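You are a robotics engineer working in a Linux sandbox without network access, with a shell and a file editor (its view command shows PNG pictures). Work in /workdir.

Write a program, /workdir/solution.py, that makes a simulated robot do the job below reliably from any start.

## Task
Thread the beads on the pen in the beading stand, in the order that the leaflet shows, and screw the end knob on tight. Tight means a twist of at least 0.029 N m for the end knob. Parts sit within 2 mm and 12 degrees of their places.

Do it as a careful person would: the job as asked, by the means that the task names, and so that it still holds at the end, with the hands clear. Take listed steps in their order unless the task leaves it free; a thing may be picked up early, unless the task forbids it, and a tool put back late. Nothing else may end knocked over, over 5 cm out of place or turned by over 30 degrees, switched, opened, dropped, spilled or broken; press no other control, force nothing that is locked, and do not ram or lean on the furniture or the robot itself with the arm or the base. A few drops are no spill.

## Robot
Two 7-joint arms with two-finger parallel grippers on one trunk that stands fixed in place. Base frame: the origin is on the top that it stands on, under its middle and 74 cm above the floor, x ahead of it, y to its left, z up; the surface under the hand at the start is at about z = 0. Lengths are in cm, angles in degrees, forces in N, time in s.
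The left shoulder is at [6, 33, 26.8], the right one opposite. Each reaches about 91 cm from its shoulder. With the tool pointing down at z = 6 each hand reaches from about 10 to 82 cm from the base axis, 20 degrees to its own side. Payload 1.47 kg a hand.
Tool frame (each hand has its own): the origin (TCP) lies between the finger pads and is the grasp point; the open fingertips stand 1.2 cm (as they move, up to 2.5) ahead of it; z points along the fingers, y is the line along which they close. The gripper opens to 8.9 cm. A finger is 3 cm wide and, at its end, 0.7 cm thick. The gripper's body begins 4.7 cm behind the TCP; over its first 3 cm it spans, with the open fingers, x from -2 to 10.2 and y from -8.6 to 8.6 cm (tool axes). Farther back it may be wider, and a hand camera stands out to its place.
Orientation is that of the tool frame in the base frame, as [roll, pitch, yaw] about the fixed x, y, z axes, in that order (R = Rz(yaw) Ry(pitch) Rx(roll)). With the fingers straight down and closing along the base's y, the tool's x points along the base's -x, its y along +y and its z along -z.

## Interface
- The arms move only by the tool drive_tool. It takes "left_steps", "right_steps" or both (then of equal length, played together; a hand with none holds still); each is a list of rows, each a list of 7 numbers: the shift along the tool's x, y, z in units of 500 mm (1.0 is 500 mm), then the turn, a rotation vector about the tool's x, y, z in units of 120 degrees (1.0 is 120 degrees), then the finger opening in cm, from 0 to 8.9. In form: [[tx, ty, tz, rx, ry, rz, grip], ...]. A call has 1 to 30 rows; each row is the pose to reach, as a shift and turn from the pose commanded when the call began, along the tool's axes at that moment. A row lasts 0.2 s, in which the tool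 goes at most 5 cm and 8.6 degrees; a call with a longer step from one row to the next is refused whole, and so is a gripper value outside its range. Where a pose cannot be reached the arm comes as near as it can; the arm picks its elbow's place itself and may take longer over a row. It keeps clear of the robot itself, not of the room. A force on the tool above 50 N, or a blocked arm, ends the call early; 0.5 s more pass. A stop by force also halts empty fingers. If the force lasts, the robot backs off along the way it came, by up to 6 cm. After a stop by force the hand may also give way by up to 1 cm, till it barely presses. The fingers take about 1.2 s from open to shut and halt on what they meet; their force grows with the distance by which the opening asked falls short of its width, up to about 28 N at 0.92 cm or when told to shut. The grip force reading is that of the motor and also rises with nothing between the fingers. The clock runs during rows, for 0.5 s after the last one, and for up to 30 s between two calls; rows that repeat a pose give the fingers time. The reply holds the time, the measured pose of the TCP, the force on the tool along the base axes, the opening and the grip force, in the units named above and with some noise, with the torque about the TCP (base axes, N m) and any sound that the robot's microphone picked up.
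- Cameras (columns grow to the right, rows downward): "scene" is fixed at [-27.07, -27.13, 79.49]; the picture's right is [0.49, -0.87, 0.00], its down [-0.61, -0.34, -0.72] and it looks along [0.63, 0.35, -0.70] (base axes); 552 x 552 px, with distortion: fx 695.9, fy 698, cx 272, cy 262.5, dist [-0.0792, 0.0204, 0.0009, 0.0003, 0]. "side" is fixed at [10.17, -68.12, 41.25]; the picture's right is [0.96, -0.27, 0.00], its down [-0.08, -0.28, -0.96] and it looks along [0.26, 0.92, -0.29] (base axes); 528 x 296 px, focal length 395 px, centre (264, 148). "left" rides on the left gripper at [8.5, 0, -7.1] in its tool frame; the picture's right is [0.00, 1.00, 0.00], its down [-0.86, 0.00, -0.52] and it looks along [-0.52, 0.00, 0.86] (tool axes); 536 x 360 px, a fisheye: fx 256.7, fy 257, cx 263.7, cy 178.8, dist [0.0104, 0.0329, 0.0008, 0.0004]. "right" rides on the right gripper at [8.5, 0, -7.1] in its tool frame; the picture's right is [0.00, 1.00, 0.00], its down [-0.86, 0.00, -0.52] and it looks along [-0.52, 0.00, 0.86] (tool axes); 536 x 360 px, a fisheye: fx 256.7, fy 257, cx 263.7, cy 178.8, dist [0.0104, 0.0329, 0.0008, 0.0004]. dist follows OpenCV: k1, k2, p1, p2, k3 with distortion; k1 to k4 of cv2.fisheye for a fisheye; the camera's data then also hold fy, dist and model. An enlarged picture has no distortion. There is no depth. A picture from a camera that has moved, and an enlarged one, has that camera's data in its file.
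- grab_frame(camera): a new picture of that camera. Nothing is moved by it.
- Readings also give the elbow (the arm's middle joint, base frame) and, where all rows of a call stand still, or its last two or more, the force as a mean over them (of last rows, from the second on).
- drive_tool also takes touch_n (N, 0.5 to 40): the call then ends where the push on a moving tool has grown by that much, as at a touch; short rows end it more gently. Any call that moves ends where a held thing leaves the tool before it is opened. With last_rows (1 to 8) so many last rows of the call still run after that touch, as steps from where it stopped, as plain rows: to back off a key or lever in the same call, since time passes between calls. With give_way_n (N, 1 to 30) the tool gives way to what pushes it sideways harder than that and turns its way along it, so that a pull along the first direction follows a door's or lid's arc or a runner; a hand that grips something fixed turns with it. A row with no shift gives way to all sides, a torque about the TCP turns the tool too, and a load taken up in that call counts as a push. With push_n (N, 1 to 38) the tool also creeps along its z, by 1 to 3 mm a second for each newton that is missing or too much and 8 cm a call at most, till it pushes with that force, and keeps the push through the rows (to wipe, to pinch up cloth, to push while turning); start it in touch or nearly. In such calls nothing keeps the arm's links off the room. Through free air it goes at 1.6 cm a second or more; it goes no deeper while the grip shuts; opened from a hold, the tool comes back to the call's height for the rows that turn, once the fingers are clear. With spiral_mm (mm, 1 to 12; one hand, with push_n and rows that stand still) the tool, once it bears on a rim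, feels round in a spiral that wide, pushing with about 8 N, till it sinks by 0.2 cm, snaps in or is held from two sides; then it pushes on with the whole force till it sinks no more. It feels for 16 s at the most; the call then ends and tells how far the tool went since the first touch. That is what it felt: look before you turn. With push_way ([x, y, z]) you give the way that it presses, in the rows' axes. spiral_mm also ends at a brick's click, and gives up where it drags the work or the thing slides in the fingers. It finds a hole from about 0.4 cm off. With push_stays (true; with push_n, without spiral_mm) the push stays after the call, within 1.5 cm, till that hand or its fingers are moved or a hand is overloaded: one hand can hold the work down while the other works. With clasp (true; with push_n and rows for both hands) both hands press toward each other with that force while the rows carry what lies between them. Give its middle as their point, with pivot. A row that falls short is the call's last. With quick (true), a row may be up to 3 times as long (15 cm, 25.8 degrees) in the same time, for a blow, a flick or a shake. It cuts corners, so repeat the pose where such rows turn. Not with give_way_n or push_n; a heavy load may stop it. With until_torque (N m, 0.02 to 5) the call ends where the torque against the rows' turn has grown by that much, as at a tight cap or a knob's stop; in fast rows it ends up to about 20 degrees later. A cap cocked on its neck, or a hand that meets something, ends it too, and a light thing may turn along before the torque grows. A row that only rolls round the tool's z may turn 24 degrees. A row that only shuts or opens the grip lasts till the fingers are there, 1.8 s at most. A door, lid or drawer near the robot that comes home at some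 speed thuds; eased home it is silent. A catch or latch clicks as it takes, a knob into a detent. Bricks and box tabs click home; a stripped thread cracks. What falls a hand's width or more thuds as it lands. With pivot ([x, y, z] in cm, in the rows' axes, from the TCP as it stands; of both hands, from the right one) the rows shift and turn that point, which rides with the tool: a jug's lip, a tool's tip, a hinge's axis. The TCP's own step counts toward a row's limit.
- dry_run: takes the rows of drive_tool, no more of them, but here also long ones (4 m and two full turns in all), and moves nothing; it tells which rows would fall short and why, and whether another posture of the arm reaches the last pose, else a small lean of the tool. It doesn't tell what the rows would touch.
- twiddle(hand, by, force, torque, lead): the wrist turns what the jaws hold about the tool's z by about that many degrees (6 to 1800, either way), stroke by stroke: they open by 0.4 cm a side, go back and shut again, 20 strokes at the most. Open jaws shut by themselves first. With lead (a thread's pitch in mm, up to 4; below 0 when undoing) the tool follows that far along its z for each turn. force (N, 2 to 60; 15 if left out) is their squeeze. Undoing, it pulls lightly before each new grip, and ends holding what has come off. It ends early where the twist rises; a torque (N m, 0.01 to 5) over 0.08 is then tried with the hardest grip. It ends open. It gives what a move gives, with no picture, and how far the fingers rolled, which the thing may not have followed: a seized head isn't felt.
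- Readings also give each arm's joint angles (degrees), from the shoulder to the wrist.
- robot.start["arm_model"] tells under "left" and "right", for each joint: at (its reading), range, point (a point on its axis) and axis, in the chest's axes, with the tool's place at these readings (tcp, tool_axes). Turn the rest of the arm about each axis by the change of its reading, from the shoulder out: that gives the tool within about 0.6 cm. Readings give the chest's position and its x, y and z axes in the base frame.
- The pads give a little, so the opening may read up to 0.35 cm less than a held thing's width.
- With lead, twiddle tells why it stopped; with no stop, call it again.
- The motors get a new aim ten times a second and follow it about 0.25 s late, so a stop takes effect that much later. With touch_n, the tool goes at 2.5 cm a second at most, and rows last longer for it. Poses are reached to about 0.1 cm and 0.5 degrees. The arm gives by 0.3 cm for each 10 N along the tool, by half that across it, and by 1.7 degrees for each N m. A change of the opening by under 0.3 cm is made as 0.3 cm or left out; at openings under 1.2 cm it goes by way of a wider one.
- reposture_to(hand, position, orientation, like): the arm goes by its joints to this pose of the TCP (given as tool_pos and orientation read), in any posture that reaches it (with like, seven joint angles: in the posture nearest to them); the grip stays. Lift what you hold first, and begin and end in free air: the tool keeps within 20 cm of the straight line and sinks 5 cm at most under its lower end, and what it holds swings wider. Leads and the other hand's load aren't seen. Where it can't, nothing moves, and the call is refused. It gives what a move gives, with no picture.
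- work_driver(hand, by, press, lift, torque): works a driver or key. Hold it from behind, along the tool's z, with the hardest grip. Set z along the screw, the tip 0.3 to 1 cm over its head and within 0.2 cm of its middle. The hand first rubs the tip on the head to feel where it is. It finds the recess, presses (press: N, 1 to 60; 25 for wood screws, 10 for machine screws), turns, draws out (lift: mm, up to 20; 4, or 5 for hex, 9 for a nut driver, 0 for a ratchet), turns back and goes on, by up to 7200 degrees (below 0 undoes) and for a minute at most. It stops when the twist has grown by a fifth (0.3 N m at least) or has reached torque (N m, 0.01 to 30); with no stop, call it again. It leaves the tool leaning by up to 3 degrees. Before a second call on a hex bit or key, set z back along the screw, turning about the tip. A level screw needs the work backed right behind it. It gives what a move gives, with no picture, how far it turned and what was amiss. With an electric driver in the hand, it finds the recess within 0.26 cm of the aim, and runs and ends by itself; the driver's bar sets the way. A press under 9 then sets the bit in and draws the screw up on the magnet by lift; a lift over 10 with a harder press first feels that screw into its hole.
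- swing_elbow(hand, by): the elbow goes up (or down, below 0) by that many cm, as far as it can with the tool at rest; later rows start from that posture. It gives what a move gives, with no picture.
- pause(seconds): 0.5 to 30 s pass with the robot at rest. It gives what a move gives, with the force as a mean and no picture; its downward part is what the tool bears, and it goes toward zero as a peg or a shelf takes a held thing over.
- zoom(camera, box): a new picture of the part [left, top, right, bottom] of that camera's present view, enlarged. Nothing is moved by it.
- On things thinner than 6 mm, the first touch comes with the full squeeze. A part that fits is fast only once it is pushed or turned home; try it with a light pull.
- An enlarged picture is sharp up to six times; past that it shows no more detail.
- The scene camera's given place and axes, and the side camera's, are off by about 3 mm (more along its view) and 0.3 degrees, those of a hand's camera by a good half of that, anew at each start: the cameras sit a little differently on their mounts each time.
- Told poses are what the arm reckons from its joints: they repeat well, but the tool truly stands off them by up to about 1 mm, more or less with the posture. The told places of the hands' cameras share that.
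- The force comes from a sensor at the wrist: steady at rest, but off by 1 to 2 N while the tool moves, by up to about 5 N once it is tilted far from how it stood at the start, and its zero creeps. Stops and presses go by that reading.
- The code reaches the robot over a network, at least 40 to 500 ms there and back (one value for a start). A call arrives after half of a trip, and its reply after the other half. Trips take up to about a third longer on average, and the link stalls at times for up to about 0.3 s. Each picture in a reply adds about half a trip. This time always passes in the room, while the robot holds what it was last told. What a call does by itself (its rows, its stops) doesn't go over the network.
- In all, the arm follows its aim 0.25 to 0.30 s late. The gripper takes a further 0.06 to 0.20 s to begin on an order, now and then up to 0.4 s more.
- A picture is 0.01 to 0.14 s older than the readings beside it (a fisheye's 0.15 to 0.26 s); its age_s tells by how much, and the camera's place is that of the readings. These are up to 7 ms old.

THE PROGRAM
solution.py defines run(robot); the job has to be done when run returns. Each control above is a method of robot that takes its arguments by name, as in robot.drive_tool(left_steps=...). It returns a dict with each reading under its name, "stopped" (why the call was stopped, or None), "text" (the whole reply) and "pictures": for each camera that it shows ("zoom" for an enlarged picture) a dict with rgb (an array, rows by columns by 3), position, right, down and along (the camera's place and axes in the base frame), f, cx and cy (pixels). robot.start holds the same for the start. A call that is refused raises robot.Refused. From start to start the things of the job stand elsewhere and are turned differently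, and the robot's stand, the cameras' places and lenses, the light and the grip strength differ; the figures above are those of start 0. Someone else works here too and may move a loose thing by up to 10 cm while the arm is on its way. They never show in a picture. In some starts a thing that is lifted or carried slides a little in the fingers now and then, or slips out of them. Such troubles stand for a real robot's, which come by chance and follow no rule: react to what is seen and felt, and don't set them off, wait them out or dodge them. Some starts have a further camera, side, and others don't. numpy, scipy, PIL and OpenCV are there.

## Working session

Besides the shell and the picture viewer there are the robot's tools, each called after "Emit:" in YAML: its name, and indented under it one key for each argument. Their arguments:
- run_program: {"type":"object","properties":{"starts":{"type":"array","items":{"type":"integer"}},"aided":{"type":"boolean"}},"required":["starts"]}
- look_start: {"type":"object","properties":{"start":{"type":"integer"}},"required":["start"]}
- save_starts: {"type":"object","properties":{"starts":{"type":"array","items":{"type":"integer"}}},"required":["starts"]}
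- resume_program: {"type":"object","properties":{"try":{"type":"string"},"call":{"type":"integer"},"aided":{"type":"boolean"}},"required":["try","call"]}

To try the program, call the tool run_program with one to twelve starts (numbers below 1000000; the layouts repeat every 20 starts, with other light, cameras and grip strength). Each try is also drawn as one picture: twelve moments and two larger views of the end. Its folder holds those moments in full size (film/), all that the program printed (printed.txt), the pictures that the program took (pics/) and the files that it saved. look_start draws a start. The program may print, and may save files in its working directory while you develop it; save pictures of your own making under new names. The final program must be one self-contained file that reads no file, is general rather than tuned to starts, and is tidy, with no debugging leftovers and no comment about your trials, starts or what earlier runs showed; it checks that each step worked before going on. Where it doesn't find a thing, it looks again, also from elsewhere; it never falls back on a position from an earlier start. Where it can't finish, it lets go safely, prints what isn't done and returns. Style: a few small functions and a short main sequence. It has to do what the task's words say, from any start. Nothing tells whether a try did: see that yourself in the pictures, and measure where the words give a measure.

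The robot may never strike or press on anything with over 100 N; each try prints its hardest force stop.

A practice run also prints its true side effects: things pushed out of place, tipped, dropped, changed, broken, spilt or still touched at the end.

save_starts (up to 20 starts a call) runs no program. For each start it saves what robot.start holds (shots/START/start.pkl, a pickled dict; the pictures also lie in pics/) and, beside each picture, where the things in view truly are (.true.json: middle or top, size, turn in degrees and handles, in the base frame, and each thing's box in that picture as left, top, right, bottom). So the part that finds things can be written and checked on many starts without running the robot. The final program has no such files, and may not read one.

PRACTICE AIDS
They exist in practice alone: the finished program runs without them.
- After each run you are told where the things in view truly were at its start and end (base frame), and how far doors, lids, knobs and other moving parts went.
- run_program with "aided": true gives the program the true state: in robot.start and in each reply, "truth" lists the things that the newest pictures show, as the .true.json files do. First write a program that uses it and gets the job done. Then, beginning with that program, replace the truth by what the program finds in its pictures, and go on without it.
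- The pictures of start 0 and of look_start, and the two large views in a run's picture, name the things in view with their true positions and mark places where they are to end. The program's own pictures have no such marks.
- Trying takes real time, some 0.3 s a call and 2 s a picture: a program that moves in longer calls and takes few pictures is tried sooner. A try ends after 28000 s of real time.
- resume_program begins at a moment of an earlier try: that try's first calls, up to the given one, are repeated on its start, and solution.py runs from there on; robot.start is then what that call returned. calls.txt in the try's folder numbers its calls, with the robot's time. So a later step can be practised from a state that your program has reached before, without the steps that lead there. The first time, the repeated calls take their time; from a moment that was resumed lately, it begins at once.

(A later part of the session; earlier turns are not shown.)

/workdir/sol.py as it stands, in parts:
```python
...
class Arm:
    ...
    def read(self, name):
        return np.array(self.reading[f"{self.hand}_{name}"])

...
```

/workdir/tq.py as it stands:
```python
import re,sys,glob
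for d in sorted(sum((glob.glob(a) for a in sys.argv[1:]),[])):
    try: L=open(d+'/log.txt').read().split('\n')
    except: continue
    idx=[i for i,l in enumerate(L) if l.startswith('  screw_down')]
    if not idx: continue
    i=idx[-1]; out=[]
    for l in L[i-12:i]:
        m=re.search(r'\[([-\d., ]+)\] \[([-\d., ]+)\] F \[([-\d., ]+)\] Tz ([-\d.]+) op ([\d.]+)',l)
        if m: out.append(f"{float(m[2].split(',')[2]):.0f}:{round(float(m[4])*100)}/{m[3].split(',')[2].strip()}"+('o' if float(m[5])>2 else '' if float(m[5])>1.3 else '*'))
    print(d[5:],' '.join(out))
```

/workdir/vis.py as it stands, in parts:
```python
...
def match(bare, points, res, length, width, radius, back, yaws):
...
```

Emit:
run_program:
  starts: [205,126,410,411,412,413,414,415,416,417,418,419]

```text
start 205: the program ran to its end; ended at 863 s after 628 calls; force stops 0; side effects: none; picture: runs/037_start205/film.png
truly, at the start (base frame, cm): beadable pen middle [18.0, 27.5, 9.2], turned -90.0 degrees; disc bead middle [24.7, 2.2, 2.6], turned 76.0 degrees; spacer bead middle [23.3, 15.5, 2.5], turned 76.0 degrees; disc bead middle [19.2, -0.8, 2.6], turned 76.0 degrees; spacer bead middle [22.3, 11.4, 2.5], turned 76.0 degrees; glitter ball bead middle [26.7, 10.3, 3.1], turned 76.0 degrees; spacer bead middle [21.2, 7.4, 2.5], turned 76.0 degrees; disc bead middle [22.6, -6.0, 2.6], turned 76.0 degrees; spacer bead middle [20.2, 3.3, 2.5], turned 76.0 degrees; disc bead middle [18.1, -4.8, 2.6], turned 76.0 degrees; end knob middle [27.8, 14.4, 2.9], turned 76.0 degrees; beading leaflet middle [42.7, 28.9, 13.3], turned -90.0 degrees; barrel bead middle [25.7, 6.2, 2.9], turned 76.0 degrees; folded purple t-shirt middle [38.0, -23.0, 3.1], turned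 -89.0 degrees; barrel bead middle [23.6, -1.9, 2.9], turned 76.0 degrees; beading stand middle [18.0, 27.5, 2.6], turned -90.0 degrees
truly, at the end (base frame, cm): beadable pen middle [18.0, 27.5, 9.2], turned -96.0 degrees; disc bead middle [17.9, 27.5, 9.8], turned -5.0 degrees; spacer bead middle [18.0, 27.5, 10.4], turned -18.0 degrees; disc bead middle [18.0, 27.5, 11.0], turned 0.0 degrees; spacer bead middle [18.0, 27.5, 11.6], turned -20.0 degrees; glitter ball bead middle [18.0, 27.5, 12.8], turned -90.0 degrees; spacer bead middle [18.0, 27.5, 14.0], turned -17.0 degrees; disc bead middle [18.0, 27.5, 14.6], turned -9.0 degrees; spacer bead middle [18.0, 27.5, 15.2], turned -26.0 degrees; disc bead middle [18.0, 27.5, 15.8], turned 34.0 degrees; end knob middle [18.0, 27.5, 16.9], turned -143.0 degrees; beading stand middle [18.0, 27.5, 2.6], turned -90.0 degrees; beading leaflet middle [42.7, 28.9, 13.3], turned -90.0 degrees; barrel bead middle [25.7, 6.2, 2.9], turned 76.0 degrees; bead board middle [22.9, 4.8, 1.3], turned -104.0 degrees; barrel bead middle [23.6, -1.9, 2.9], turned 76.0 degrees
The beads are threaded and the end knob is tight.

start 126: the program ran to its end; ended at 916 s after 542 calls; force stops 0; side effects: none; picture: runs/037_start126/film.png
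truly, at the start (base frame, cm): beadable pen middle [28.0, 22.5, 9.2], turned -90.0 degrees; disc bead middle [33.2, -1.3, 2.6], turned 99.0 degrees; spacer bead middle [26.7, 10.4, 2.5], turned 99.0 degrees; disc bead middle [29.2, -6.2, 2.6], turned 99.0 degrees; spacer bead middle [27.4, 6.3, 2.5], turned 99.0 degrees; glitter ball bead middle [31.9, 7.0, 3.1], turned 99.0 degrees; spacer bead middle [28.0, 2.1, 2.5], turned 99.0 degrees; disc bead middle [34.4, -9.7, 2.6], turned 99.0 degrees; spacer bead middle [28.6, -2.0, 2.5], turned 99.0 degrees; disc bead middle [29.9, -10.3, 2.6], turned 99.0 degrees; end knob middle [31.3, 11.1, 2.9], turned 99.0 degrees; folded purple t-shirt middle [48.0, -27.9, 3.1], turned -89.0 degrees; folded purple t-shirt middle [49.0, -27.5, 1.0], turned -91.0 degrees; barrel bead middle [33.8, -5.5, 2.9], turned 99.0 degrees; barrel bead middle [32.5, 2.8, 2.9], turned 99.0 degrees; beading leaflet middle [55.9, 20.4, 13.3], turned -86.0 degrees
truly, at the end (base frame, cm): beadable pen middle [28.0, 22.5, 9.2], turned -97.0 degrees; disc bead middle [28.0, 22.5, 9.8], turned 131.0 degrees; spacer bead middle [28.1, 22.5, 10.4], turned 140.0 degrees; disc bead middle [28.0, 22.5, 11.0], turned 125.0 degrees; spacer bead middle [28.0, 22.5, 11.6], turned 137.0 degrees; glitter ball bead middle [28.0, 22.5, 12.8], turned 116.0 degrees; spacer bead middle [28.0, 22.5, 14.0], turned 120.0 degrees; disc bead middle [28.0, 22.5, 14.6], turned 120.0 degrees; spacer bead middle [28.0, 22.5, 15.2], turned 125.0 degrees; disc bead middle [28.0, 22.5, 15.8], turned 109.0 degrees; end knob middle [28.0, 22.5, 16.9], turned 64.0 degrees; beading stand middle [28.0, 22.5, 2.6], turned -90.0 degrees; barrel bead middle [32.4, 2.7, 2.9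], turned 98.0 degrees; beading leaflet middle [55.9, 20.4, 13.3], turned -86.0 degrees; bead board middle [30.4, 0.2, 1.3], turned -82.0 degrees; barrel bead middle [33.6, -5.6, 2.9], turned 98.0 degrees
The beads are threaded and the end knob is tight.

start 410: the program ran to its end; ended at 886 s after 515 calls; force stops 0; side effects: none; picture: runs/037_start410/film.png
truly, at the start (base frame, cm): beadable pen middle [28.0, 12.5, 9.2], turned -90.0 degrees; disc bead middle [27.7, -8.4, 2.6], turned 122.0 degrees; spacer bead middle [17.1, -0.2, 2.5], turned 122.0 degrees; disc bead middle [26.1, -14.4, 2.6], turned 122.0 degrees; spacer bead middle [19.4, -3.7, 2.5], turned 122.0 degrees; glitter ball bead middle [23.2, -1.3, 3.1], turned 122.0 degrees; spacer bead middle [21.6, -7.3, 2.5], turned 122.0 degrees; disc bead middle [32.2, -15.5, 2.6], turned 122.0 degrees; spacer bead middle [23.8, -10.8, 2.5], turned 122.0 degrees; disc bead middle [28.3, -17.9, 2.6], turned 122.0 degrees; end knob middle [21.0, 2.3, 2.9], turned 122.0 degrees; beading leaflet middle [54.0, 15.9, 13.3], turned -75.0 degrees; beading stand middle [28.0, 12.5, 2.6], turned -90.0 degrees; barrel bead middle [25.5, -4.8, 2.9], turned 122.0 degrees; barrel bead middle [30.0, -11.9, 2.9], turned 122.0 degrees; bead board middle [24.7, -7.8, 1.3], turned -58.0 degrees
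truly, at the end (base frame, cm): beadable pen middle [28.0, 12.5, 9.2], turned -97.0 degrees; disc bead middle [28.0, 12.5, 9.8], turned 138.0 degrees; spacer bead middle [28.0, 12.6, 10.4], turned 83.0 degrees; disc bead middle [28.0, 12.6, 11.0], turned 146.0 degrees; spacer bead middle [28.0, 12.5, 11.6], turned 125.0 degrees; glitter ball bead middle [28.0, 12.5, 12.8], turned 139.0 degrees; spacer bead middle [28.1, 12.6, 14.0], turned 154.0 degrees; disc bead middle [28.0, 12.5, 14.6], turned 133.0 degrees; spacer bead middle [28.0, 12.5, 15.2], turned 153.0 degrees; disc bead middle [28.0, 12.5, 15.8], turned 140.0 degrees; end knob middle [28.0, 12.5, 16.9], turned 83.0 degrees; beading stand middle [28.0, 12.5, 2.6], turned -90.0 degrees; barrel bead middle [25.6, -4.8, 2.9], turned 122.0 degrees; beading leaflet middle [54.0, 15.9, 13.3], turned -75.0 degrees; bead board middle [24.8, -7.8, 1.3], turned -58.0 degrees; barrel bead middle [30.0, -11.9, 2.9], turned 122.0 degrees
The beads are threaded and the end knob is tight.

start 411: the program ran to its end; ended at 658 s after 514 calls; force stops 0; side effects: none; picture: runs/037_start411/film.png
truly, at the start (base frame, cm): beadable pen middle [28.0, 17.5, 9.2], turned -90.0 degrees; disc bead middle [25.3, -8.1, 2.6], turned 92.0 degrees; spacer bead middle [20.3, 4.3, 2.5], turned 92.0 degrees; disc bead middle [20.8, -12.5, 2.6], turned 92.0 degrees; spacer bead middle [20.4, 0.1, 2.5], turned 92.0 degrees; glitter ball bead middle [25.0, 0.3, 3.1], turned 92.0 degrees; spacer bead middle [20.6, -4.1, 2.5], turned 92.0 degrees; disc bead middle [25.6, -16.5, 2.6], turned 92.0 degrees; spacer bead middle [20.7, -8.3, 2.5], turned 92.0 degrees; disc bead middle [21.0, -16.7, 2.6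], turned 92.0 degrees; end knob middle [24.9, 4.5, 2.9], turned 92.0 degrees; folded purple t-shirt middle [48.0, -32.9, 3.1], turned -89.0 degrees; folded purple t-shirt middle [49.0, -32.5, 1.0], turned -91.0 degrees; barrel bead middle [25.4, -12.3, 2.9], turned 92.0 degrees; barrel bead middle [25.2, -3.9, 2.9], turned 92.0 degrees; beading leaflet middle [54.0, 14.4, 13.3], turned -70.0 degrees
truly, at the end (base frame, cm): beadable pen middle [28.1, 17.5, 9.2], turned -97.0 degrees; disc bead middle [28.0, 17.5, 9.8], turned 116.0 degrees; spacer bead middle [28.0, 17.5, 10.4], turned 97.0 degrees; disc bead middle [28.0, 17.5, 11.0], turned 96.0 degrees; spacer bead middle [28.1, 17.5, 11.6], turned 128.0 degrees; glitter ball bead middle [28.0, 17.5, 12.8], turned 119.0 degrees; spacer bead middle [28.0, 17.5, 14.0], turned 119.0 degrees; disc bead middle [28.1, 17.5, 14.6], turned 120.0 degrees; spacer bead middle [28.0, 17.5, 15.2], turned 105.0 degrees; disc bead middle [28.0, 17.5, 15.8], turned 104.0 degrees; end knob middle [28.1, 17.5, 16.9], turned 60.0 degrees; beading stand middle [28.1, 17.5, 2.6], turned -91.0 degrees; beading leaflet middle [54.0, 14.4, 13.3], turned -70.0 degrees; barrel bead middle [25.1, -4.0, 2.9], turned 92.0 degrees; bead board middle [22.9, -6.1, 1.3], turned -88.0 degrees; barrel bead middle [25.4, -12.4, 2.9], turned 92.0 degrees
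The beads are threaded and the end knob is tight.

start 412: the program ran to its end; ended at 692 s after 529 calls; force stops 0; side effects: none; picture: runs/037_start412/film.png
truly, at the start (base frame, cm): beadable pen middle [23.0, 7.5, 9.2], turned -90.0 degrees; disc bead middle [25.2, -17.8, 2.6], turned 80.0 degrees; spacer bead middle [22.9, -4.5, 2.5], turned 80.0 degrees; disc bead middle [19.9, -21.1, 2.6], turned 80.0 degrees; spacer bead middle [22.1, -8.7, 2.5], turned 80.0 degrees; glitter ball bead middle [26.7, -9.5, 3.1], turned 80.0 degrees; spacer bead middle [21.4, -12.8, 2.5], turned 80.0 degrees; disc bead middle [23.6, -26.0, 2.6], turned 80.0 degrees; spacer bead middle [20.6, -16.9, 2.5], turned 80.0 degrees; disc bead middle [19.1, -25.2, 2.6], turned 80.0 degrees; end knob middle [27.4, -5.4, 2.9], turned 80.0 degrees; beading leaflet middle [47.4, -6.3, 13.3], turned -95.0 degrees; folded purple t-shirt middle [43.0, -43.0, 3.1], turned -89.0 degrees; folded purple t-shirt middle [44.0, -42.5, 1.0], turned -91.0 degrees; barrel bead middle [25.9, -13.6, 2.9], turned 80.0 degrees; barrel bead middle [24.4, -21.9, 2.9], turned 80.0 degrees
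truly, at the end (base frame, cm): beadable pen middle [23.0, 7.5, 9.2], turned -96.0 degrees; disc bead middle [23.1, 7.5, 9.8], turned 92.0 degrees; spacer bead middle [23.0, 7.4, 10.4], turned 95.0 degrees; disc bead middle [23.0, 7.4, 11.0], turned 102.0 degrees; spacer bead middle [23.0, 7.4, 11.6], turned 73.0 degrees; glitter ball bead middle [23.0, 7.5, 12.8], turned 40.0 degrees; spacer bead middle [23.0, 7.4, 14.0], turned 94.0 degrees; disc bead middle [23.0, 7.5, 14.6], turned 122.0 degrees; spacer bead middle [23.0, 7.4, 15.2], turned 88.0 degrees; disc bead middle [23.1, 7.5, 15.8], turned -23.0 degrees; end knob middle [23.0, 7.5, 16.9], turned 32.0 degrees; beading stand middle [23.0, 7.5, 2.6], turned -90.0 degrees; barrel bead middle [25.9, -13.6, 2.9], turned 80.0 degrees; beading leaflet middle [47.4, -6.3, 13.3], turned -95.0 degrees; bead board middle [23.3, -15.3, 1.3], turned -100.0 degrees; barrel bead middle [24.4, -21.9, 2.9], turned 80.0 degrees
The beads are threaded and the end knob is tight.

start 413: the program ran to its end; ended at 679 s after 512 calls; force stops 0; side effects: none; picture: runs/037_start413/film.png
truly, at the start (base frame, cm): beadable pen middle [23.0, 17.5, 9.2], turned -90.0 degrees; disc bead middle [29.7, -5.4, 2.6], turned 89.0 degrees; spacer bead middle [25.4, 7.3, 2.5], turned 89.0 degrees; disc bead middle [25.1, -9.5, 2.6], turned 89.0 degrees; spacer bead middle [25.3, 3.1, 2.5], turned 89.0 degrees; glitter ball bead middle [29.9, 3.0, 3.1], turned 89.0 degrees; spacer bead middle [25.2, -1.1, 2.5], turned 89.0 degrees; disc bead middle [29.6, -13.8, 2.6], turned 89.0 degrees; spacer bead middle [25.1, -5.3, 2.5], turned 89.0 degrees; disc bead middle [25.0, -13.7, 2.6], turned 89.0 degrees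; end knob middle [30.0, 7.2, 2.9], turned 89.0 degrees; beading leaflet middle [49.1, 13.5, 13.3], turned -89.0 degrees; folded purple t-shirt middle [43.0, -33.0, 3.1], turned -89.0 degrees; barrel bead middle [29.8, -1.2, 2.9], turned 89.0 degrees; folded purple t-shirt middle [44.0, -32.5, 1.0], turned -91.0 degrees; barrel bead middle [29.7, -9.6, 2.9], turned 89.0 degrees
truly, at the end (base frame, cm): beadable pen middle [23.0, 17.5, 9.2], turned -97.0 degrees; disc bead middle [23.0, 17.5, 9.8], turned 112.0 degrees; spacer bead middle [23.0, 17.5, 10.4], turned 102.0 degrees; disc bead middle [23.0, 17.5, 11.0], turned 69.0 degrees; spacer bead middle [23.0, 17.5, 11.6], turned 114.0 degrees; glitter ball bead middle [23.0, 17.5, 12.8], turned 128.0 degrees; spacer bead middle [23.0, 17.6, 14.0], turned 102.0 degrees; disc bead middle [23.0, 17.6, 14.6], turned 111.0 degrees; spacer bead middle [23.0, 17.5, 15.2], turned 115.0 degrees; disc bead middle [23.0, 17.5, 15.8], turned 107.0 degrees; end knob middle [23.0, 17.5, 16.9], turned 47.0 degrees; beading stand middle [23.0, 17.5, 2.6], turned -90.0 degrees; beading leaflet middle [49.1, 13.5, 13.3], turned -89.0 degrees; barrel bead middle [29.8, -1.2, 2.9], turned 89.0 degrees; bead board middle [27.5, -3.2, 1.3], turned -91.0 degrees; barrel bead middle [29.7, -9.6, 2.9], turned 89.0 degrees
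The beads are threaded and the end knob is tight.

start 414: the program ran to its end; ended at 713 s after 513 calls; force stops 0; side effects: none; picture: runs/037_start414/film.png
truly, at the start (base frame, cm): beadable pen middle [23.0, 7.5, 9.2], turned -90.0 degrees; disc bead middle [28.8, -16.2, 2.6], turned 69.0 degrees; spacer bead middle [29.0, -2.8, 2.5], turned 69.0 degrees; disc bead middle [23.1, -18.5, 2.6], turned 69.0 degrees; spacer bead middle [27.5, -6.7, 2.5], turned 69.0 degrees; glitter ball bead middle [31.8, -8.3, 3.1], turned 69.0 degrees; spacer bead middle [26.0, -10.6, 2.5], turned 69.0 degrees; disc bead middle [25.9, -24.0, 2.6], turned 69.0 degrees; spacer bead middle [24.5, -14.6, 2.5], turned 69.0 degrees; disc bead middle [21.6, -22.4, 2.6], turned 69.0 degrees; end knob middle [33.3, -4.4, 2.9], turned 69.0 degrees; beading leaflet middle [52.1, -0.2, 13.3], turned -79.0 degrees; barrel bead middle [30.3, -12.2, 2.9], turned 69.0 degrees; folded purple t-shirt middle [43.0, -43.0, 3.1], turned -89.0 degrees; bead board middle [27.4, -13.4, 1.3], turned -111.0 degrees; folded purple t-shirt middle [44.0, -42.6, 1.0], turned -91.0 degrees
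truly, at the end (base frame, cm): beadable pen middle [23.0, 7.5, 9.2], turned -96.0 degrees; disc bead middle [23.0, 7.6, 9.8], turned 71.0 degrees; spacer bead middle [22.9, 7.5, 10.4], turned 39.0 degrees; disc bead middle [22.9, 7.5, 11.0], turned 84.0 degrees; spacer bead middle [22.9, 7.6, 11.6], turned 61.0 degrees; glitter ball bead middle [23.0, 7.6, 12.8], turned 61.0 degrees; spacer bead middle [23.0, 7.5, 14.0], turned 75.0 degrees; disc bead middle [23.0, 7.5, 14.6], turned 74.0 degrees; spacer bead middle [22.9, 7.5, 15.2], turned 79.0 degrees; disc bead middle [22.9, 7.5, 15.8], turned 90.0 degrees; end knob middle [23.0, 7.5, 16.9], turned -6.0 degrees; beading stand middle [23.0, 7.5, 2.6], turned -91.0 degrees; barrel bead middle [30.4, -12.2, 2.9], turned 69.0 degrees; beading leaflet middle [52.1, -0.2, 13.3], turned -79.0 degrees; bead board middle [27.5, -13.3, 1.3], turned -111.0 degrees; barrel bead middle [27.4, -20.0, 2.9], turned 69.0 degrees
The beads are threaded and the end knob is tight.

start 415: the program ran to its end; ended at 710 s after 536 calls; force stops 0; side effects: none; picture: runs/037_start415/film.png
truly, at the start (base frame, cm): beadable pen middle [28.0, 12.5, 9.2], turned -90.0 degrees; disc bead middle [24.7, -14.3, 2.6], turned 61.0 degrees; spacer bead middle [26.8, -1.1, 2.5], turned 61.0 degrees; disc bead middle [18.6, -15.7, 2.6], turned 61.0 degrees; spacer bead middle [24.8, -4.8, 2.5], turned 61.0 degrees; glitter ball bead middle [28.8, -7.0, 3.1], turned 61.0 degrees; spacer bead middle [22.7, -8.4, 2.5], turned 61.0 degrees; disc bead middle [20.5, -21.7, 2.6], turned 61.0 degrees; spacer bead middle [20.7, -12.1, 2.5], turned 61.0 degrees; disc bead middle [16.5, -19.4, 2.6], turned 61.0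 degrees; end knob middle [30.9, -3.4, 2.9], turned 61.0 degrees; folded purple t-shirt middle [48.0, -37.9, 3.1], turned -89.0 degrees; beading leaflet middle [56.1, 13.2, 13.3], turned -78.0 degrees; folded purple t-shirt middle [49.0, -37.5, 1.0], turned -91.0 degrees; barrel bead middle [26.7, -10.7, 2.9], turned 61.0 degrees; beading stand middle [28.0, 12.5, 2.6], turned -90.0 degrees
truly, at the end (base frame, cm): beadable pen middle [28.0, 12.5, 9.2], turned -96.0 degrees; disc bead middle [28.0, 12.5, 9.8], turned 77.0 degrees; spacer bead middle [28.0, 12.5, 10.4], turned 79.0 degrees; disc bead middle [28.0, 12.5, 11.0], turned 88.0 degrees; spacer bead middle [28.0, 12.5, 11.6], turned 59.0 degrees; glitter ball bead middle [28.0, 12.5, 12.8], turned 66.0 degrees; spacer bead middle [28.1, 12.5, 14.0], turned 71.0 degrees; disc bead middle [28.0, 12.5, 14.6], turned 110.0 degrees; spacer bead middle [28.0, 12.5, 15.2], turned 79.0 degrees; disc bead middle [28.0, 12.5, 15.8], turned -24.0 degrees; end knob middle [28.0, 12.5, 16.9], turned 5.0 degrees; beading stand middle [28.0, 12.5, 2.6], turned -90.0 degrees; beading leaflet middle [56.1, 13.2, 13.3], turned -78.0 degrees; barrel bead middle [26.7, -10.7, 2.9], turned 61.0 degrees; bead board middle [23.7, -11.4, 1.3], turned -119.0 degrees; barrel bead middle [22.6, -18.0, 2.9], turned 61.0 degrees
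The beads are threaded and the end knob is tight.

start 416: the program ran to its end; ended at 754 s after 514 calls; force stops 0; side effects: none; picture: runs/037_start416/film.png
truly, at the start (base frame, cm): beadable pen middle [18.0, 7.5, 9.2], turned -90.0 degrees; disc bead middle [24.8, -14.2, 2.6], turned 92.0 degrees; spacer bead middle [19.8, -1.8, 2.5], turned 92.0 degrees; disc bead middle [20.4, -18.6, 2.6], turned 92.0 degrees; spacer bead middle [19.9, -6.0, 2.5], turned 92.0 degrees; glitter ball bead middle [24.5, -5.8, 3.1], turned 92.0 degrees; spacer bead middle [20.1, -10.2, 2.5], turned 92.0 degrees; disc bead middle [25.1, -22.6, 2.6], turned 92.0 degrees; spacer bead middle [20.2, -14.4, 2.5], turned 92.0 degrees; disc bead middle [20.5, -22.8, 2.6], turned 92.0 degrees; end knob middle [24.4, -1.6, 2.9], turned 92.0 degrees; beading leaflet middle [44.3, -6.6, 13.3], turned -79.0 degrees; folded purple t-shirt middle [38.0, -43.0, 3.1], turned -89.0 degrees; folded purple t-shirt middle [39.0, -42.6, 1.0], turned -91.0 degrees; barrel bead middle [24.7, -10.0, 2.9], turned 92.0 degrees; barrel bead middle [25.0, -18.4, 2.9], turned 92.0 degrees
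truly, at the end (base frame, cm): beadable pen middle [18.0, 7.5, 9.2], turned -96.0 degrees; disc bead middle [18.0, 7.5, 9.8], turned 125.0 degrees; spacer bead middle [17.9, 7.5, 10.4], turned 142.0 degrees; disc bead middle [18.0, 7.5, 11.0], turned 127.0 degrees; spacer bead middle [18.0, 7.5, 11.6], turned 140.0 degrees; glitter ball bead middle [18.0, 7.5, 12.8], turned 131.0 degrees; spacer bead middle [18.0, 7.5, 14.0], turned 134.0 degrees; disc bead middle [18.0, 7.5, 14.6], turned 124.0 degrees; spacer bead middle [18.0, 7.5, 15.2], turned 135.0 degrees; disc bead middle [18.0, 7.5, 15.8], turned 65.0 degrees; end knob middle [18.0, 7.5, 16.9], turned 62.0 degrees; beading stand middle [18.0, 7.5, 2.6], turned -90.0 degrees; barrel bead middle [24.7, -10.0, 2.9], turned 92.0 degrees; bead board middle [22.5, -12.1, 1.3], turned -88.0 degrees; beading leaflet middle [44.3, -6.6, 13.3], turned -79.0 degrees; barrel bead middle [25.0, -18.4, 2.9], turned 92.0 degrees
The beads are threaded and the end knob is tight.

start 417: the program ran to its end; ended at 861 s after 522 calls; force stops 0; side effects: none; picture: runs/037_start417/film.png
truly, at the start (base frame, cm): beadable pen middle [13.0, 17.5, 9.2], turned -90.0 degrees; disc bead middle [19.7, -7.7, 2.6], turned 75.0 degrees; spacer bead middle [18.6, 5.7, 2.5], turned 75.0 degrees; disc bead middle [14.2, -10.5, 2.6], turned 75.0 degrees; spacer bead middle [17.5, 1.6, 2.5], turned 75.0 degrees; glitter ball bead middle [21.9, 0.4, 3.1], turned 75.0 degrees; spacer bead middle [16.4, -2.4, 2.5], turned 75.0 degrees; disc bead middle [17.6, -15.8, 2.6], turned 75.0 degrees; spacer bead middle [15.3, -6.5, 2.5], turned 75.0 degrees; disc bead middle [13.1, -14.6, 2.6], turned 75.0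 degrees; end knob middle [23.0, 4.5, 2.9], turned 75.0 degrees; beading leaflet middle [42.1, 19.3, 13.3], turned -87.0 degrees; folded purple t-shirt middle [33.0, -33.0, 3.1], turned -89.0 degrees; folded purple t-shirt middle [34.0, -32.6, 1.0], turned -91.0 degrees; barrel bead middle [20.8, -3.6, 2.9], turned 75.0 degrees; barrel bead middle [18.7, -11.7, 2.9], turned 75.0 degrees
truly, at the end (base frame, cm): beadable pen middle [13.0, 17.5, 9.2], turned -97.0 degrees; disc bead middle [13.1, 17.5, 9.8], turned 89.0 degrees; spacer bead middle [13.0, 17.5, 10.4], turned 126.0 degrees; disc bead middle [13.0, 17.5, 11.0], turned 69.0 degrees; spacer bead middle [13.0, 17.5, 11.6], turned 6.0 degrees; glitter ball bead middle [13.0, 17.5, 12.8], turned 70.0 degrees; spacer bead middle [13.0, 17.4, 14.0], turned 14.0 degrees; disc bead middle [13.0, 17.4, 14.6], turned 89.0 degrees; spacer bead middle [13.0, 17.4, 15.2], turned 44.0 degrees; disc bead middle [13.0, 17.4, 15.8], turned 90.0 degrees; end knob middle [13.0, 17.5, 16.9], turned 13.0 degrees; beading stand middle [13.0, 17.5, 2.6], turned -90.0 degrees; barrel bead middle [20.9, -3.6, 2.9], turned 75.0 degrees; beading leaflet middle [42.1, 19.3, 13.3], turned -87.0 degrees; bead board middle [18.2, -5.0, 1.3], turned -105.0 degrees; barrel bead middle [18.8, -11.7, 2.9], turned 75.0 degrees
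The beads are threaded and the end knob is tight.

start 418: the program ran to its end; ended at 731 s after 521 calls; force stops 0; side effects: none; picture: runs/037_start418/film.png
truly, at the start (base frame, cm): beadable pen middle [28.0, 22.5, 9.2], turned -90.0 degrees; disc bead middle [32.4, -0.6, 2.6], turned 70.0 degrees; spacer bead middle [32.4, 12.8, 2.5], turned 70.0 degrees; disc bead middle [26.6, -3.0, 2.6], turned 70.0 degrees; spacer bead middle [31.0, 8.8, 2.5], turned 70.0 degrees; glitter ball bead middle [35.3, 7.2, 3.1], turned 70.0 degrees; spacer bead middle [29.5, 4.9, 2.5], turned 70.0 degrees; disc bead middle [29.5, -8.5, 2.6], turned 70.0 degrees; spacer bead middle [28.1, 0.9, 2.5], turned 70.0 degrees; disc bead middle [25.2, -7.0, 2.6], turned 70.0 degrees; end knob middle [36.7, 11.2, 2.9], turned 70.0 degrees; beading leaflet middle [56.0, 22.4, 13.3], turned -85.0 degrees; beading stand middle [28.0, 22.5, 2.6], turned -90.0 degrees; barrel bead middle [33.8, 3.3, 2.9], turned 70.0 degrees; barrel bead middle [31.0, -4.6, 2.9], turned 70.0 degrees; folded purple t-shirt middle [48.0, -27.9, 3.1], turned -89.0 degrees
truly, at the end (base frame, cm): beadable pen middle [28.0, 22.5, 9.2], turned -97.0 degrees; disc bead middle [28.0, 22.6, 9.8], turned 78.0 degrees; spacer bead middle [28.0, 22.6, 10.4], turned 78.0 degrees; disc bead middle [28.0, 22.5, 11.0], turned 96.0 degrees; spacer bead middle [28.0, 22.5, 11.6], turned 79.0 degrees; glitter ball bead middle [28.0, 22.5, 12.8], turned 80.0 degrees; spacer bead middle [28.0, 22.5, 14.0], turned 79.0 degrees; disc bead middle [28.0, 22.5, 14.6], turned 94.0 degrees; spacer bead middle [28.0, 22.5, 15.2], turned 66.0 degrees; disc bead middle [28.0, 22.5, 15.8], turned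 98.0 degrees; end knob middle [28.0, 22.5, 16.9], turned 34.0 degrees; beading stand middle [28.0, 22.5, 2.6], turned -90.0 degrees; barrel bead middle [33.6, 3.1, 2.9], turned 70.0 degrees; beading leaflet middle [56.0, 22.4, 13.3], turned -85.0 degrees; bead board middle [30.7, 1.9, 1.3], turned -110.0 degrees; barrel bead middle [30.7, -4.8, 2.9], turned 70.0 degrees
The beads are threaded and the end knob is tight.

start 419: the program ran to its end; ended at 684 s after 514 calls; force stops 0; side effects: none; picture: runs/037_start419/film.png
truly, at the start (base frame, cm): beadable pen middle [18.0, 12.5, 9.2], turned -90.0 degrees; disc bead middle [24.6, -13.3, 2.6], turned 84.0 degrees; spacer bead middle [21.3, -0.3, 2.5], turned 84.0 degrees; disc bead middle [19.6, -17.0, 2.6], turned 84.0 degrees; spacer bead middle [20.9, -4.4, 2.5], turned 84.0 degrees; glitter ball bead middle [25.5, -4.9, 3.1], turned 84.0 degrees; spacer bead middle [20.5, -8.6, 2.5], turned 84.0 degrees; disc bead middle [23.7, -21.6, 2.6], turned 84.0 degrees; spacer bead middle [20.0, -12.8, 2.5], turned 84.0 degrees; disc bead middle [19.2, -21.2, 2.6], turned 84.0 degrees; end knob middle [25.9, -0.8, 2.9], turned 84.0 degrees; beading leaflet middle [46.0, 2.8, 13.3], turned -106.0 degrees; folded purple t-shirt middle [38.0, -38.0, 3.1], turned -89.0 degrees; folded purple t-shirt middle [39.0, -37.5, 1.0], turned -91.0 degrees; barrel bead middle [25.0, -9.1, 2.9], turned 84.0 degrees; barrel bead middle [24.2, -17.5, 2.9], turned 84.0 degrees
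truly, at the end (base frame, cm): beadable pen middle [18.0, 12.5, 9.2], turned -96.0 degrees; disc bead middle [18.0, 12.5, 9.8], turned 78.0 degrees; spacer bead middle [18.0, 12.5, 10.4], turned 85.0 degrees; disc bead middle [18.0, 12.5, 11.0], turned 85.0 degrees; spacer bead middle [18.1, 12.5, 11.6], turned 91.0 degrees; glitter ball bead middle [18.0, 12.5, 12.8], turned 88.0 degrees; spacer bead middle [18.0, 12.5, 14.0], turned 87.0 degrees; disc bead middle [18.0, 12.5, 14.6], turned -171.0 degrees; spacer bead middle [18.0, 12.5, 15.2], turned 79.0 degrees; disc bead middle [18.0, 12.5, 15.8], turned -6.0 degrees; end knob middle [18.0, 12.5, 16.9], turned 19.0 degrees; beading stand middle [18.0, 12.5, 2.6], turned -90.0 degrees; barrel bead middle [24.8, -9.2, 2.9], turned 85.0 degrees; beading leaflet middle [46.0, 2.8, 13.3], turned -106.0 degrees; bead board middle [22.3, -11.1, 1.3], turned -95.0 degrees; barrel bead middle [24.0, -17.6, 2.9], turned 85.0 degrees
The beads are threaded and the end knob is tight.
```

```bash
cd /workdir && python3 tq.py 'runs/037*' | cut -c1-170; for d in runs/037*; do echo "$d: picks $(grep -c '^pick>' $d/log.txt) inspNone $(grep -c '^  inspect .*None' $d/log.txt) surveys $(grep -c 'pic .*survey' $d/log.txt) lowerFalse $(grep -c 'lower_on_rod.*False' $d/log.txt) seen $(grep -c 'pic .*seen_on_rod' $d/log.txt) tips $(grep -c 'pic .*find_tip' $d/log.txt) STOP $(grep -c STOP $d/log.txt) snd $(grep -c SOUND $d/log.txt) ratio $(grep RATIO $d/log.txt | awk '{printf $2" "}')"; done
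```

```text
037_start126 -55:1/3.5* -85:2/3.4* -115:2/3.7* -115:1/0.3o 65:1/0.1o 65:1/0.1* 65:1/2.7* 35:3/3.6* 20:3/3.7* 5:5/3.3* -10:7/3.5* -10:2/0.4o
037_start205 3:1/2.1 -12:2/2.5* -42:4/2.4* -57:5/2.6* -57:1/-0.2o 4:0/-0.3o 3:0/0.4* 3:1/2.2* -12:4/2.5* -27:5/2.3* -41:8/2.3* -41:0/-0.3o
037_start410 -103:2/2.3* -133:3/3.2* -133:1/-0.1o 47:2/0.3o 47:2/-0.2* 47:2/4.0* 32:3/3.6* 2:7/3.2* -13:5/4.0* -28:8/3.6* -43:11/3.0* -43:2/0.2o
037_start411 -65:1/2.7* -95:0/2.6* -125:1/2.8* -125:0/-0.4o 55:1/-0.3o 55:0/-0.3* 55:1/3.3* 25:3/3.5* 10:4/3.8* -5:6/3.4* -20:8/3.6* -20:0/-0.5o
037_start412 -56:1/3.4* -86:1/3.1* -116:1/3.3* -146:1/3.8* -146:0/-0.1o 34:1/0.2o 34:1/-0.1* 34:1/4.6* 4:2/5.2* -26:6/4.3* -41:5/5.7* -41:0/0.2o
037_start413 -72:0/3.3 -102:1/3.9 -132:2/3.4 -132:1/0.1o 48:0/-0.2o 48:0/-0.3 48:0/2.2 33:2/2.7 18:0/2.6* -12:4/2.4* -27:5/2.6* -27:0/-0.4o
037_start414 -56:1/2.8* -86:2/3.1* -116:1/2.8* -146:2/3.2* -146:1/-0.1o 34:2/-0.2o 34:2/-0.1* 34:2/2.5* 4:2/2.8* -26:8/3.2* -41:7/2.5* -40:1/-0.1o
037_start415 -88:-1/3.7* -118:0/4.3* -132:0/4.3* -132:-1/0.9o 48:-1/1.1o 48:0/1.0* 48:0/3.8* 17:2/3.8* 2:3/3.8* -13:4/3.7* -28:5/3.6* -28:-1/0.9o
037_start416 -50:1/4.0* -80:1/3.9* -110:2/4.1* -109:1/1.0o 70:1/1.1o 70:1/1.3* 70:2/3.8* 40:3/3.8* 11:5/4.1* -5:8/4.2* -20:9/4.4* -20:0/1.1o
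037_start417 -64:1/3.8* -94:1/3.7* -124:1/3.8* -154:2/4.1* -154:0/0.0o 26:0/-0.1o 26:1/-0.2* 26:2/2.2* 11:3/3.1* -4:5/2.9* -19:6/3.2* -19:0/0.0o
037_start418 -26:0/1.5* -56:0/2.1* -86:1/2.0* -116:1/2.5* -116:1/-1.0o 64:0/-1.4o 64:0/-1.3* 64:1/1.2* 34:3/4.1* 19:5/2.2* 5:6/2.2* 5:0/-1.5o
037_start419 -120:0/3.3* -150:1/3.0* -150:0/0.2o 30:1/0.3o 30:1/0.3* 30:1/2.6* -0:3/3.4* -15:3/3.3* -30:4/3.1* -45:5/4.2* -60:8/3.7* -60:1/0.3o
runs/037_start126: picks 10 inspNone 0 surveys 14 lowerFalse 0 seen 9 tips 30 STOP 1 snd 0 ratio 0.577 8.388 
runs/037_start205: picks 10 inspNone 0 surveys 13 lowerFalse 0 seen 9 tips 24 STOP 1 snd 0 ratio 0.573 7.536 
runs/037_start410: picks 10 inspNone 0 surveys 11 lowerFalse 0 seen 9 tips 24 STOP 1 snd 0 ratio 0.448 10.029 
runs/037_start411: picks 10 inspNone 0 surveys 11 lowerFalse 0 seen 9 tips 24 STOP 1 snd 0 ratio 0.746 10.019 
runs/037_start412: picks 10 inspNone 2 surveys 11 lowerFalse 0 seen 9 tips 24 STOP 2 snd 0 ratio 1.394 9.527 
runs/037_start413: picks 10 inspNone 0 surveys 11 lowerFalse 0 seen 9 tips 24 STOP 2 snd 0 ratio 1.123 8.481 
runs/037_start414: picks 10 inspNone 0 surveys 11 lowerFalse 0 seen 9 tips 24 STOP 1 snd 0 ratio 1.014 10.362 
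runs/037_start415: picks 10 inspNone 1 surveys 11 lowerFalse 1 seen 9 tips 26 STOP 2 snd 0 ratio 1.16 9.385 
runs/037_start416: picks 10 inspNone 0 surveys 11 lowerFalse 0 seen 9 tips 24 STOP 2 snd 0 ratio 0.433 8.527 
runs/037_start417: picks 10 inspNone 0 surveys 12 lowerFalse 0 seen 9 tips 26 STOP 1 snd 0 ratio 0.713 9.616 
runs/037_start418: picks 10 inspNone 1 surveys 11 lowerFalse 0 seen 9 tips 24 STOP 1 snd 0 ratio 0.902 9.294 
runs/037_start419: picks 10 inspNone 0 surveys 11 lowerFalse 0 seen 9 tips 24 STOP 1 snd 0 ratio 0.539 9.883 
```

View /workdir/runs/037_start417/film.png

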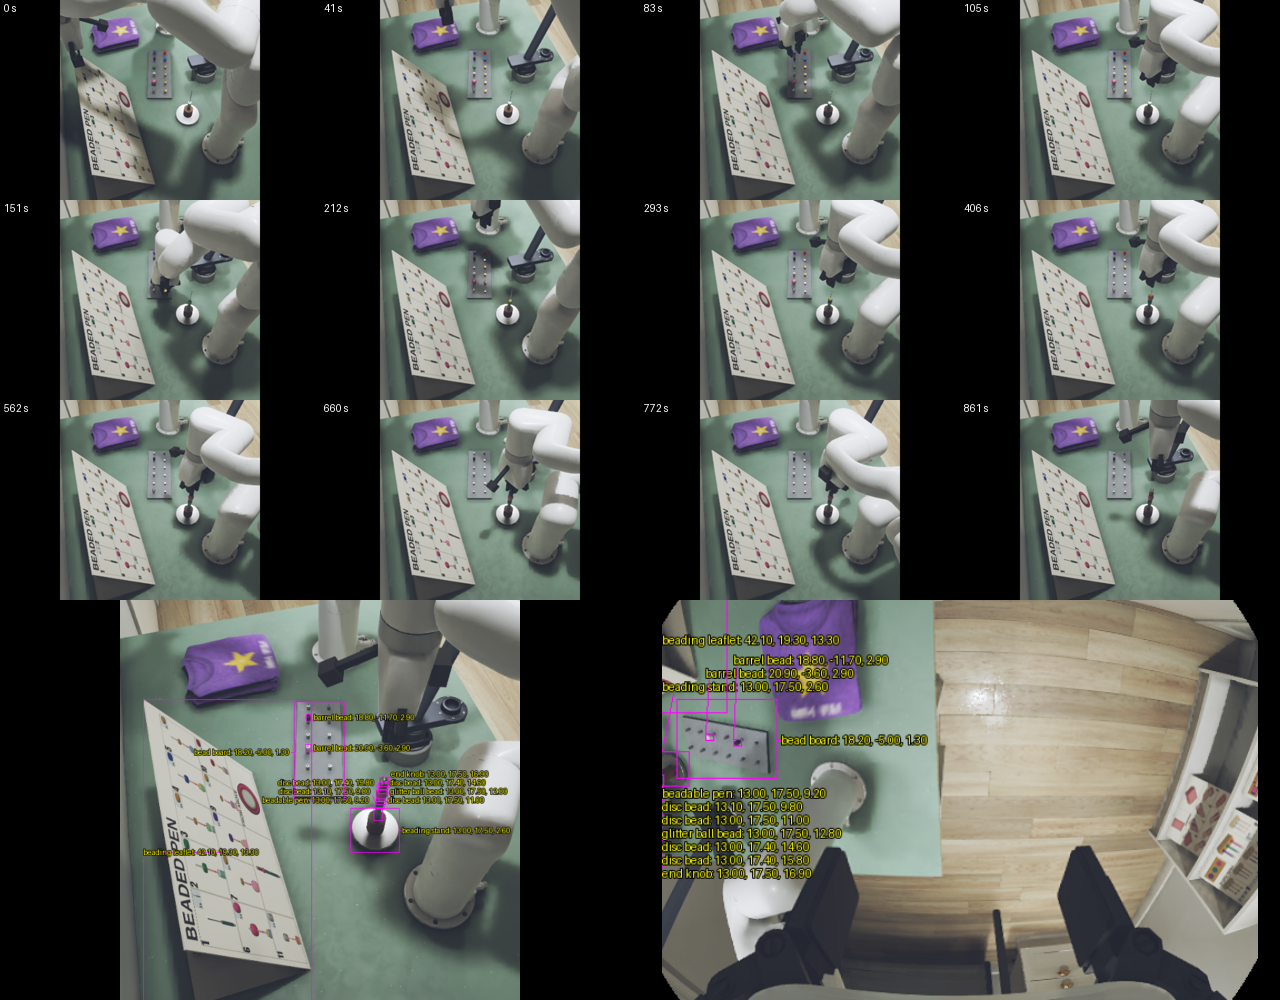

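```bash
cd /workdir && n=$(grep -n "lower_on_rod.*False" runs/037_start415/log.txt | cut -d: -f1); sed -n $((n-16)),$((n+22))p runs/037_start415/log.txt | cut -c1-180 | sed 's/ j \[[^]]*\]//' | grep -v reachable; for s in 412 413 416; do grep STOP runs/037_start$s/log.txt | sed 's/ j \[[^]]*\]//' | cut -c1-140; done
```

```text
    #318 drive l t435.1 [27.98, 12.77, 23.84] [179.8, 0.1, -42.7] F [-0.7, -0.2, 0.6] Tz -0.01 op 1.48  
  hover  [28.   12.67 13.2 ]  = True
    #319 drive l t436.3 [25.25, 9.69, 24.04] [-179.9, -0.2, -42.6] F [-0.8, -0.1, 0.3] Tz -0.01 op 1.48  
    pic z/077_find_tip ([28.   12.67 16.  ] 45)
    #321 drive l t437.9 [30.71, 15.62, 24.04] [-179.9, -0.2, -42.6] F [-0.7, -0.2, 0.6] Tz 0.0 op 1.48  
    pic z/078_find_tip ([28.   12.67 16.  ] 45)
    #323 drive l t439.2 [27.98, 12.62, 23.97] [179.8, 0.2, -43.1] F [-0.9, 0.0, 0.6] Tz 0.0 op 1.48  
  fit_shape ( ) ROD [28.   12.67 17.  ] (1 1 0.700) = (0.626 [28.03 12.47 17.14])
  fit_shape () ROD [28.03 12.47 17.14] (0.060 0.060 0) = (0.682 [28.06 12.4  17.14])
  fit_shape () ROD [28.03 12.47 17.14] (0.060 0.060 0) = (0.596 [28.04 12.46 17.14])
  find_tip  15.380  = [28.03 12.47 17.  ]
    pic z/079_seen_in_hand ([27.91 12.68 22.56] 40)
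  fit_shape () ROD [27.91 12.68 22.56] (0.700 0.700 0) = (0.578 [27.93 12.7  22.56])
  seen_in_hand  red disc ([-0.08 -0.    1.41] 0) = [-0.08 -0.03  1.41]
    #325 drive l t442.6 [28.05, 12.5, 19.53] [-179.9, -0.1, -42.6] F [-1.1, 0.3, 0.5] Tz 0.0 op 1.48  
    #326 drive l t444.3 [28.15, 12.32, 18.77] [-179.9, -0.1, -42.6] F [-1.1, 0.0, 0.6] Tz 0.0 op 1.48 STOP stopped in row 5 (left hand): the force o
  lower_on_rod  red disc [-0.08 -0.03  1.41] [28.03 12.47 17.  ] 15.380 = False
    #327 drive l t445.5 [28.13, 12.39, 24.01] [-179.9, 0.3, -43.1] F [-1.1, -0.1, 0.4] Tz 0.0 op 1.48  
    #328 drive l t446.6 [28.05, 12.39, 23.99] [179.7, -0.1, -42.6] F [-0.9, -0.1, 0.2] Tz -0.01 op 1.48  
    #330 drive l t447.7 [28.04, 12.74, 24.01] [-179.9, 0.3, -42.6] F [-0.7, -0.4, 0.6] Tz 0.0 op 1.48  
  hover  [28.   12.67 13.2 ]  = True
    #331 drive l t448.9 [25.23, 9.69, 24.01] [-180.0, -0.5, -43.0] F [-0.6, 0.1, 0.3] Tz 0.0 op 1.48  
    pic z/080_find_tip ([28.   12.67 16.  ] 45)
    #333 drive l t450.5 [30.73, 15.66, 23.95] [-179.9, 0.2, -42.6] F [-1.0, -0.2, 0.6] Tz 0.0 op 1.48  
    pic z/081_find_tip ([28.   12.67 16.  ] 45)
    #335 drive l t451.9 [27.93, 12.61, 24.08] [180.0, 0.2, -42.6] F [-0.7, 0.2, 0.8] Tz 0.0 op 1.48  
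  fit_shape ( ) ROD [28.   12.67 17.  ] (1 1 0.700) = (0.624 [27.98 12.49 17.14])
  fit_shape () ROD [27.98 12.49 17.14] (0.060 0.060 0) = (0.698 [28.   12.43 17.14])
  fit_shape () ROD [27.98 12.49 17.14] (0.060 0.060 0) = (0.603 [27.99 12.48 17.14])
  find_tip  15.380  = [27.98 12.49 17.  ]
    pic z/082_seen_in_hand ([27.87 12.67 22.67] 40)
  fit_shape () ROD [27.87 12.67 22.67] (0.700 0.700 0) = (0.634 [27.91 12.63 22.67])
  seen_in_hand  red disc ([-0.08 -0.    1.41] 0) = [-0.07 -0.    1.41]
    #337 drive l t455.3 [28.0, 12.57, 19.41] [180.0, -0.2, -43.1] F [-1.3, -0.2, 0.6] Tz 0.0 op 1.48  
    #338 drive l t457.2 [27.94, 12.53, 18.01] [180.0, -0.2, -42.5] F [-1.1, -0.1, 0.4] Tz 0.0 op 1.48  
  lower_on_rod  red disc [-0.07 -0.    1.41] [27.87 12.59 17.  ] 15.380 = True
    #339 drive l t458.5 [27.93, 12.53, 18.01] [180.0, -0.2, -42.5] F [-0.9, -0.2, 0.4] Tz -0.01 op 2.68  
    #340 drive l t459.7 [27.89, 12.54, 24.01] [-180.0, 0.0, -42.5] F [-1.3, -0.2, 0.6] Tz 0.0 op 2.68  
    #378 drive l t496.7 [23.11, 7.1, 18.93] [179.9, 0.0, -56.3] F [-0.1, -0.1, 0.7] Tz 0.0 op 1.32 STOP stopped in row 6 (left hand): the fo
    #382 drive l t499.5 [23.11, 7.05, 19.29] [-179.9, 0.1, -55.8] F [-0.4, 0.0, -1.8] Tz 0.01 op 1.32 STOP stopped in row 4 (left hand): the
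    #360 drive l t480.6 [23.03, 17.46, 18.92] [179.9, 0.2, -41.3] F [-0.1, -0.3, 0.5] Tz 0.0 op 1.32 STOP stopped in row 5 (left hand): the 
    #364 drive l t484.0 [23.03, 17.45, 18.9] [-180.0, -0.4, -41.4] F [0.2, -0.1, 0.6] Tz 0.0 op 1.32 STOP stopped in row 4 (left hand): the 
    #361 drive l t536.0 [18.03, 7.48, 18.88] [179.9, 0.1, -19.7] F [1.2, 0.1, 1.5] Tz 0.0 op 1.2 STOP stopped in row 6 (left hand): the forc
    #365 drive l t539.9 [18.03, 7.54, 18.88] [180.0, 0.1, -19.7] F [1.2, 0.2, 1.0] Tz 0.0 op 1.2 STOP stopped in row 4 (left hand): the forc
```

```bash
cd /workdir && python3 - <<'E'
import re,glob,numpy as np
for d in sorted(glob.glob('runs/03[67]*')):
    L=open(d+'/log.txt').read().split('\n'); cur=None; out=[]; sc=[]
    for l in L:
        m=re.match(r'set_on_rod> (.*?) \(',l)
        if m: cur=m[1]
        m=re.match(r'  fit_shape \(\) ROD .*\(0.060 0.060 0\) = \(([\d.]+)',l)
        if m:
            sc.append(float(m[1]))
            if float(m[1])<0.42: out.append((cur,float(m[1])))
    seen=[float(re.search(r'= \(([\d.]+)',L[i+1])[1]) for i,l in enumerate(L) if re.search('pic .*seen_on_rod',l)]
    print(d[5:],'median',np.median(sc),out,'| seen min',np.sort(seen)[:2])
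E
```

```text
036_start400 median 0.615 [(None, 0.338)] | seen min [0.537 0.573]
036_start401 median 0.5135000000000001 [(' end knob', 0.383)] | seen min [0.591 0.607]
036_start402 median 0.623 [] | seen min [0.498 0.563]
036_start403 median 0.631 [] | seen min [0.552 0.597]
036_start404 median 0.6355 [(None, 0.366)] | seen min [0.522 0.552]
036_start405 median 0.625 [] | seen min [0.562 0.566]
036_start406 median 0.6285000000000001 [] | seen min [0.539 0.598]
036_start407 median 0.6285000000000001 [] | seen min [0.554 0.554]
036_start408 median 0.579 [(None, 0.333)] | seen min [0.585 0.62 ]
036_start409 median 0.6365000000000001 [(None, 0.398), (None, 0.363), (None, 0.378)] | seen min [0.56  0.566]
037_start126 median 0.5615000000000001 [(None, 0.369), (None, 0.343), (None, 0.332)] | seen min [0.544 0.603]
037_start205 median 0.644 [(None, 0.418)] | seen min [0.589 0.604]
037_start410 median 0.6405000000000001 [] | seen min [0.583 0.594]
037_start411 median 0.632 [] | seen min [0.592 0.597]
037_start412 median 0.599 [] | seen min [0.576 0.62 ]
037_start413 median 0.6105 [] | seen min [0.531 0.588]
037_start414 median 0.6145 [] | seen min [0.572 0.582]
037_start415 median 0.635 [] | seen min [0.586 0.598]
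037_start416 median 0.579 [] | seen min [0.505 0.59 ]
037_start417 median 0.584 [(None, 0.353)] | seen min [0.55  0.561]
037_start418 median 0.616 [] | seen min [0.559 0.576]
037_start419 median 0.5794999999999999 [(None, 0.411)] | seen min [0.588 0.61 ]
```

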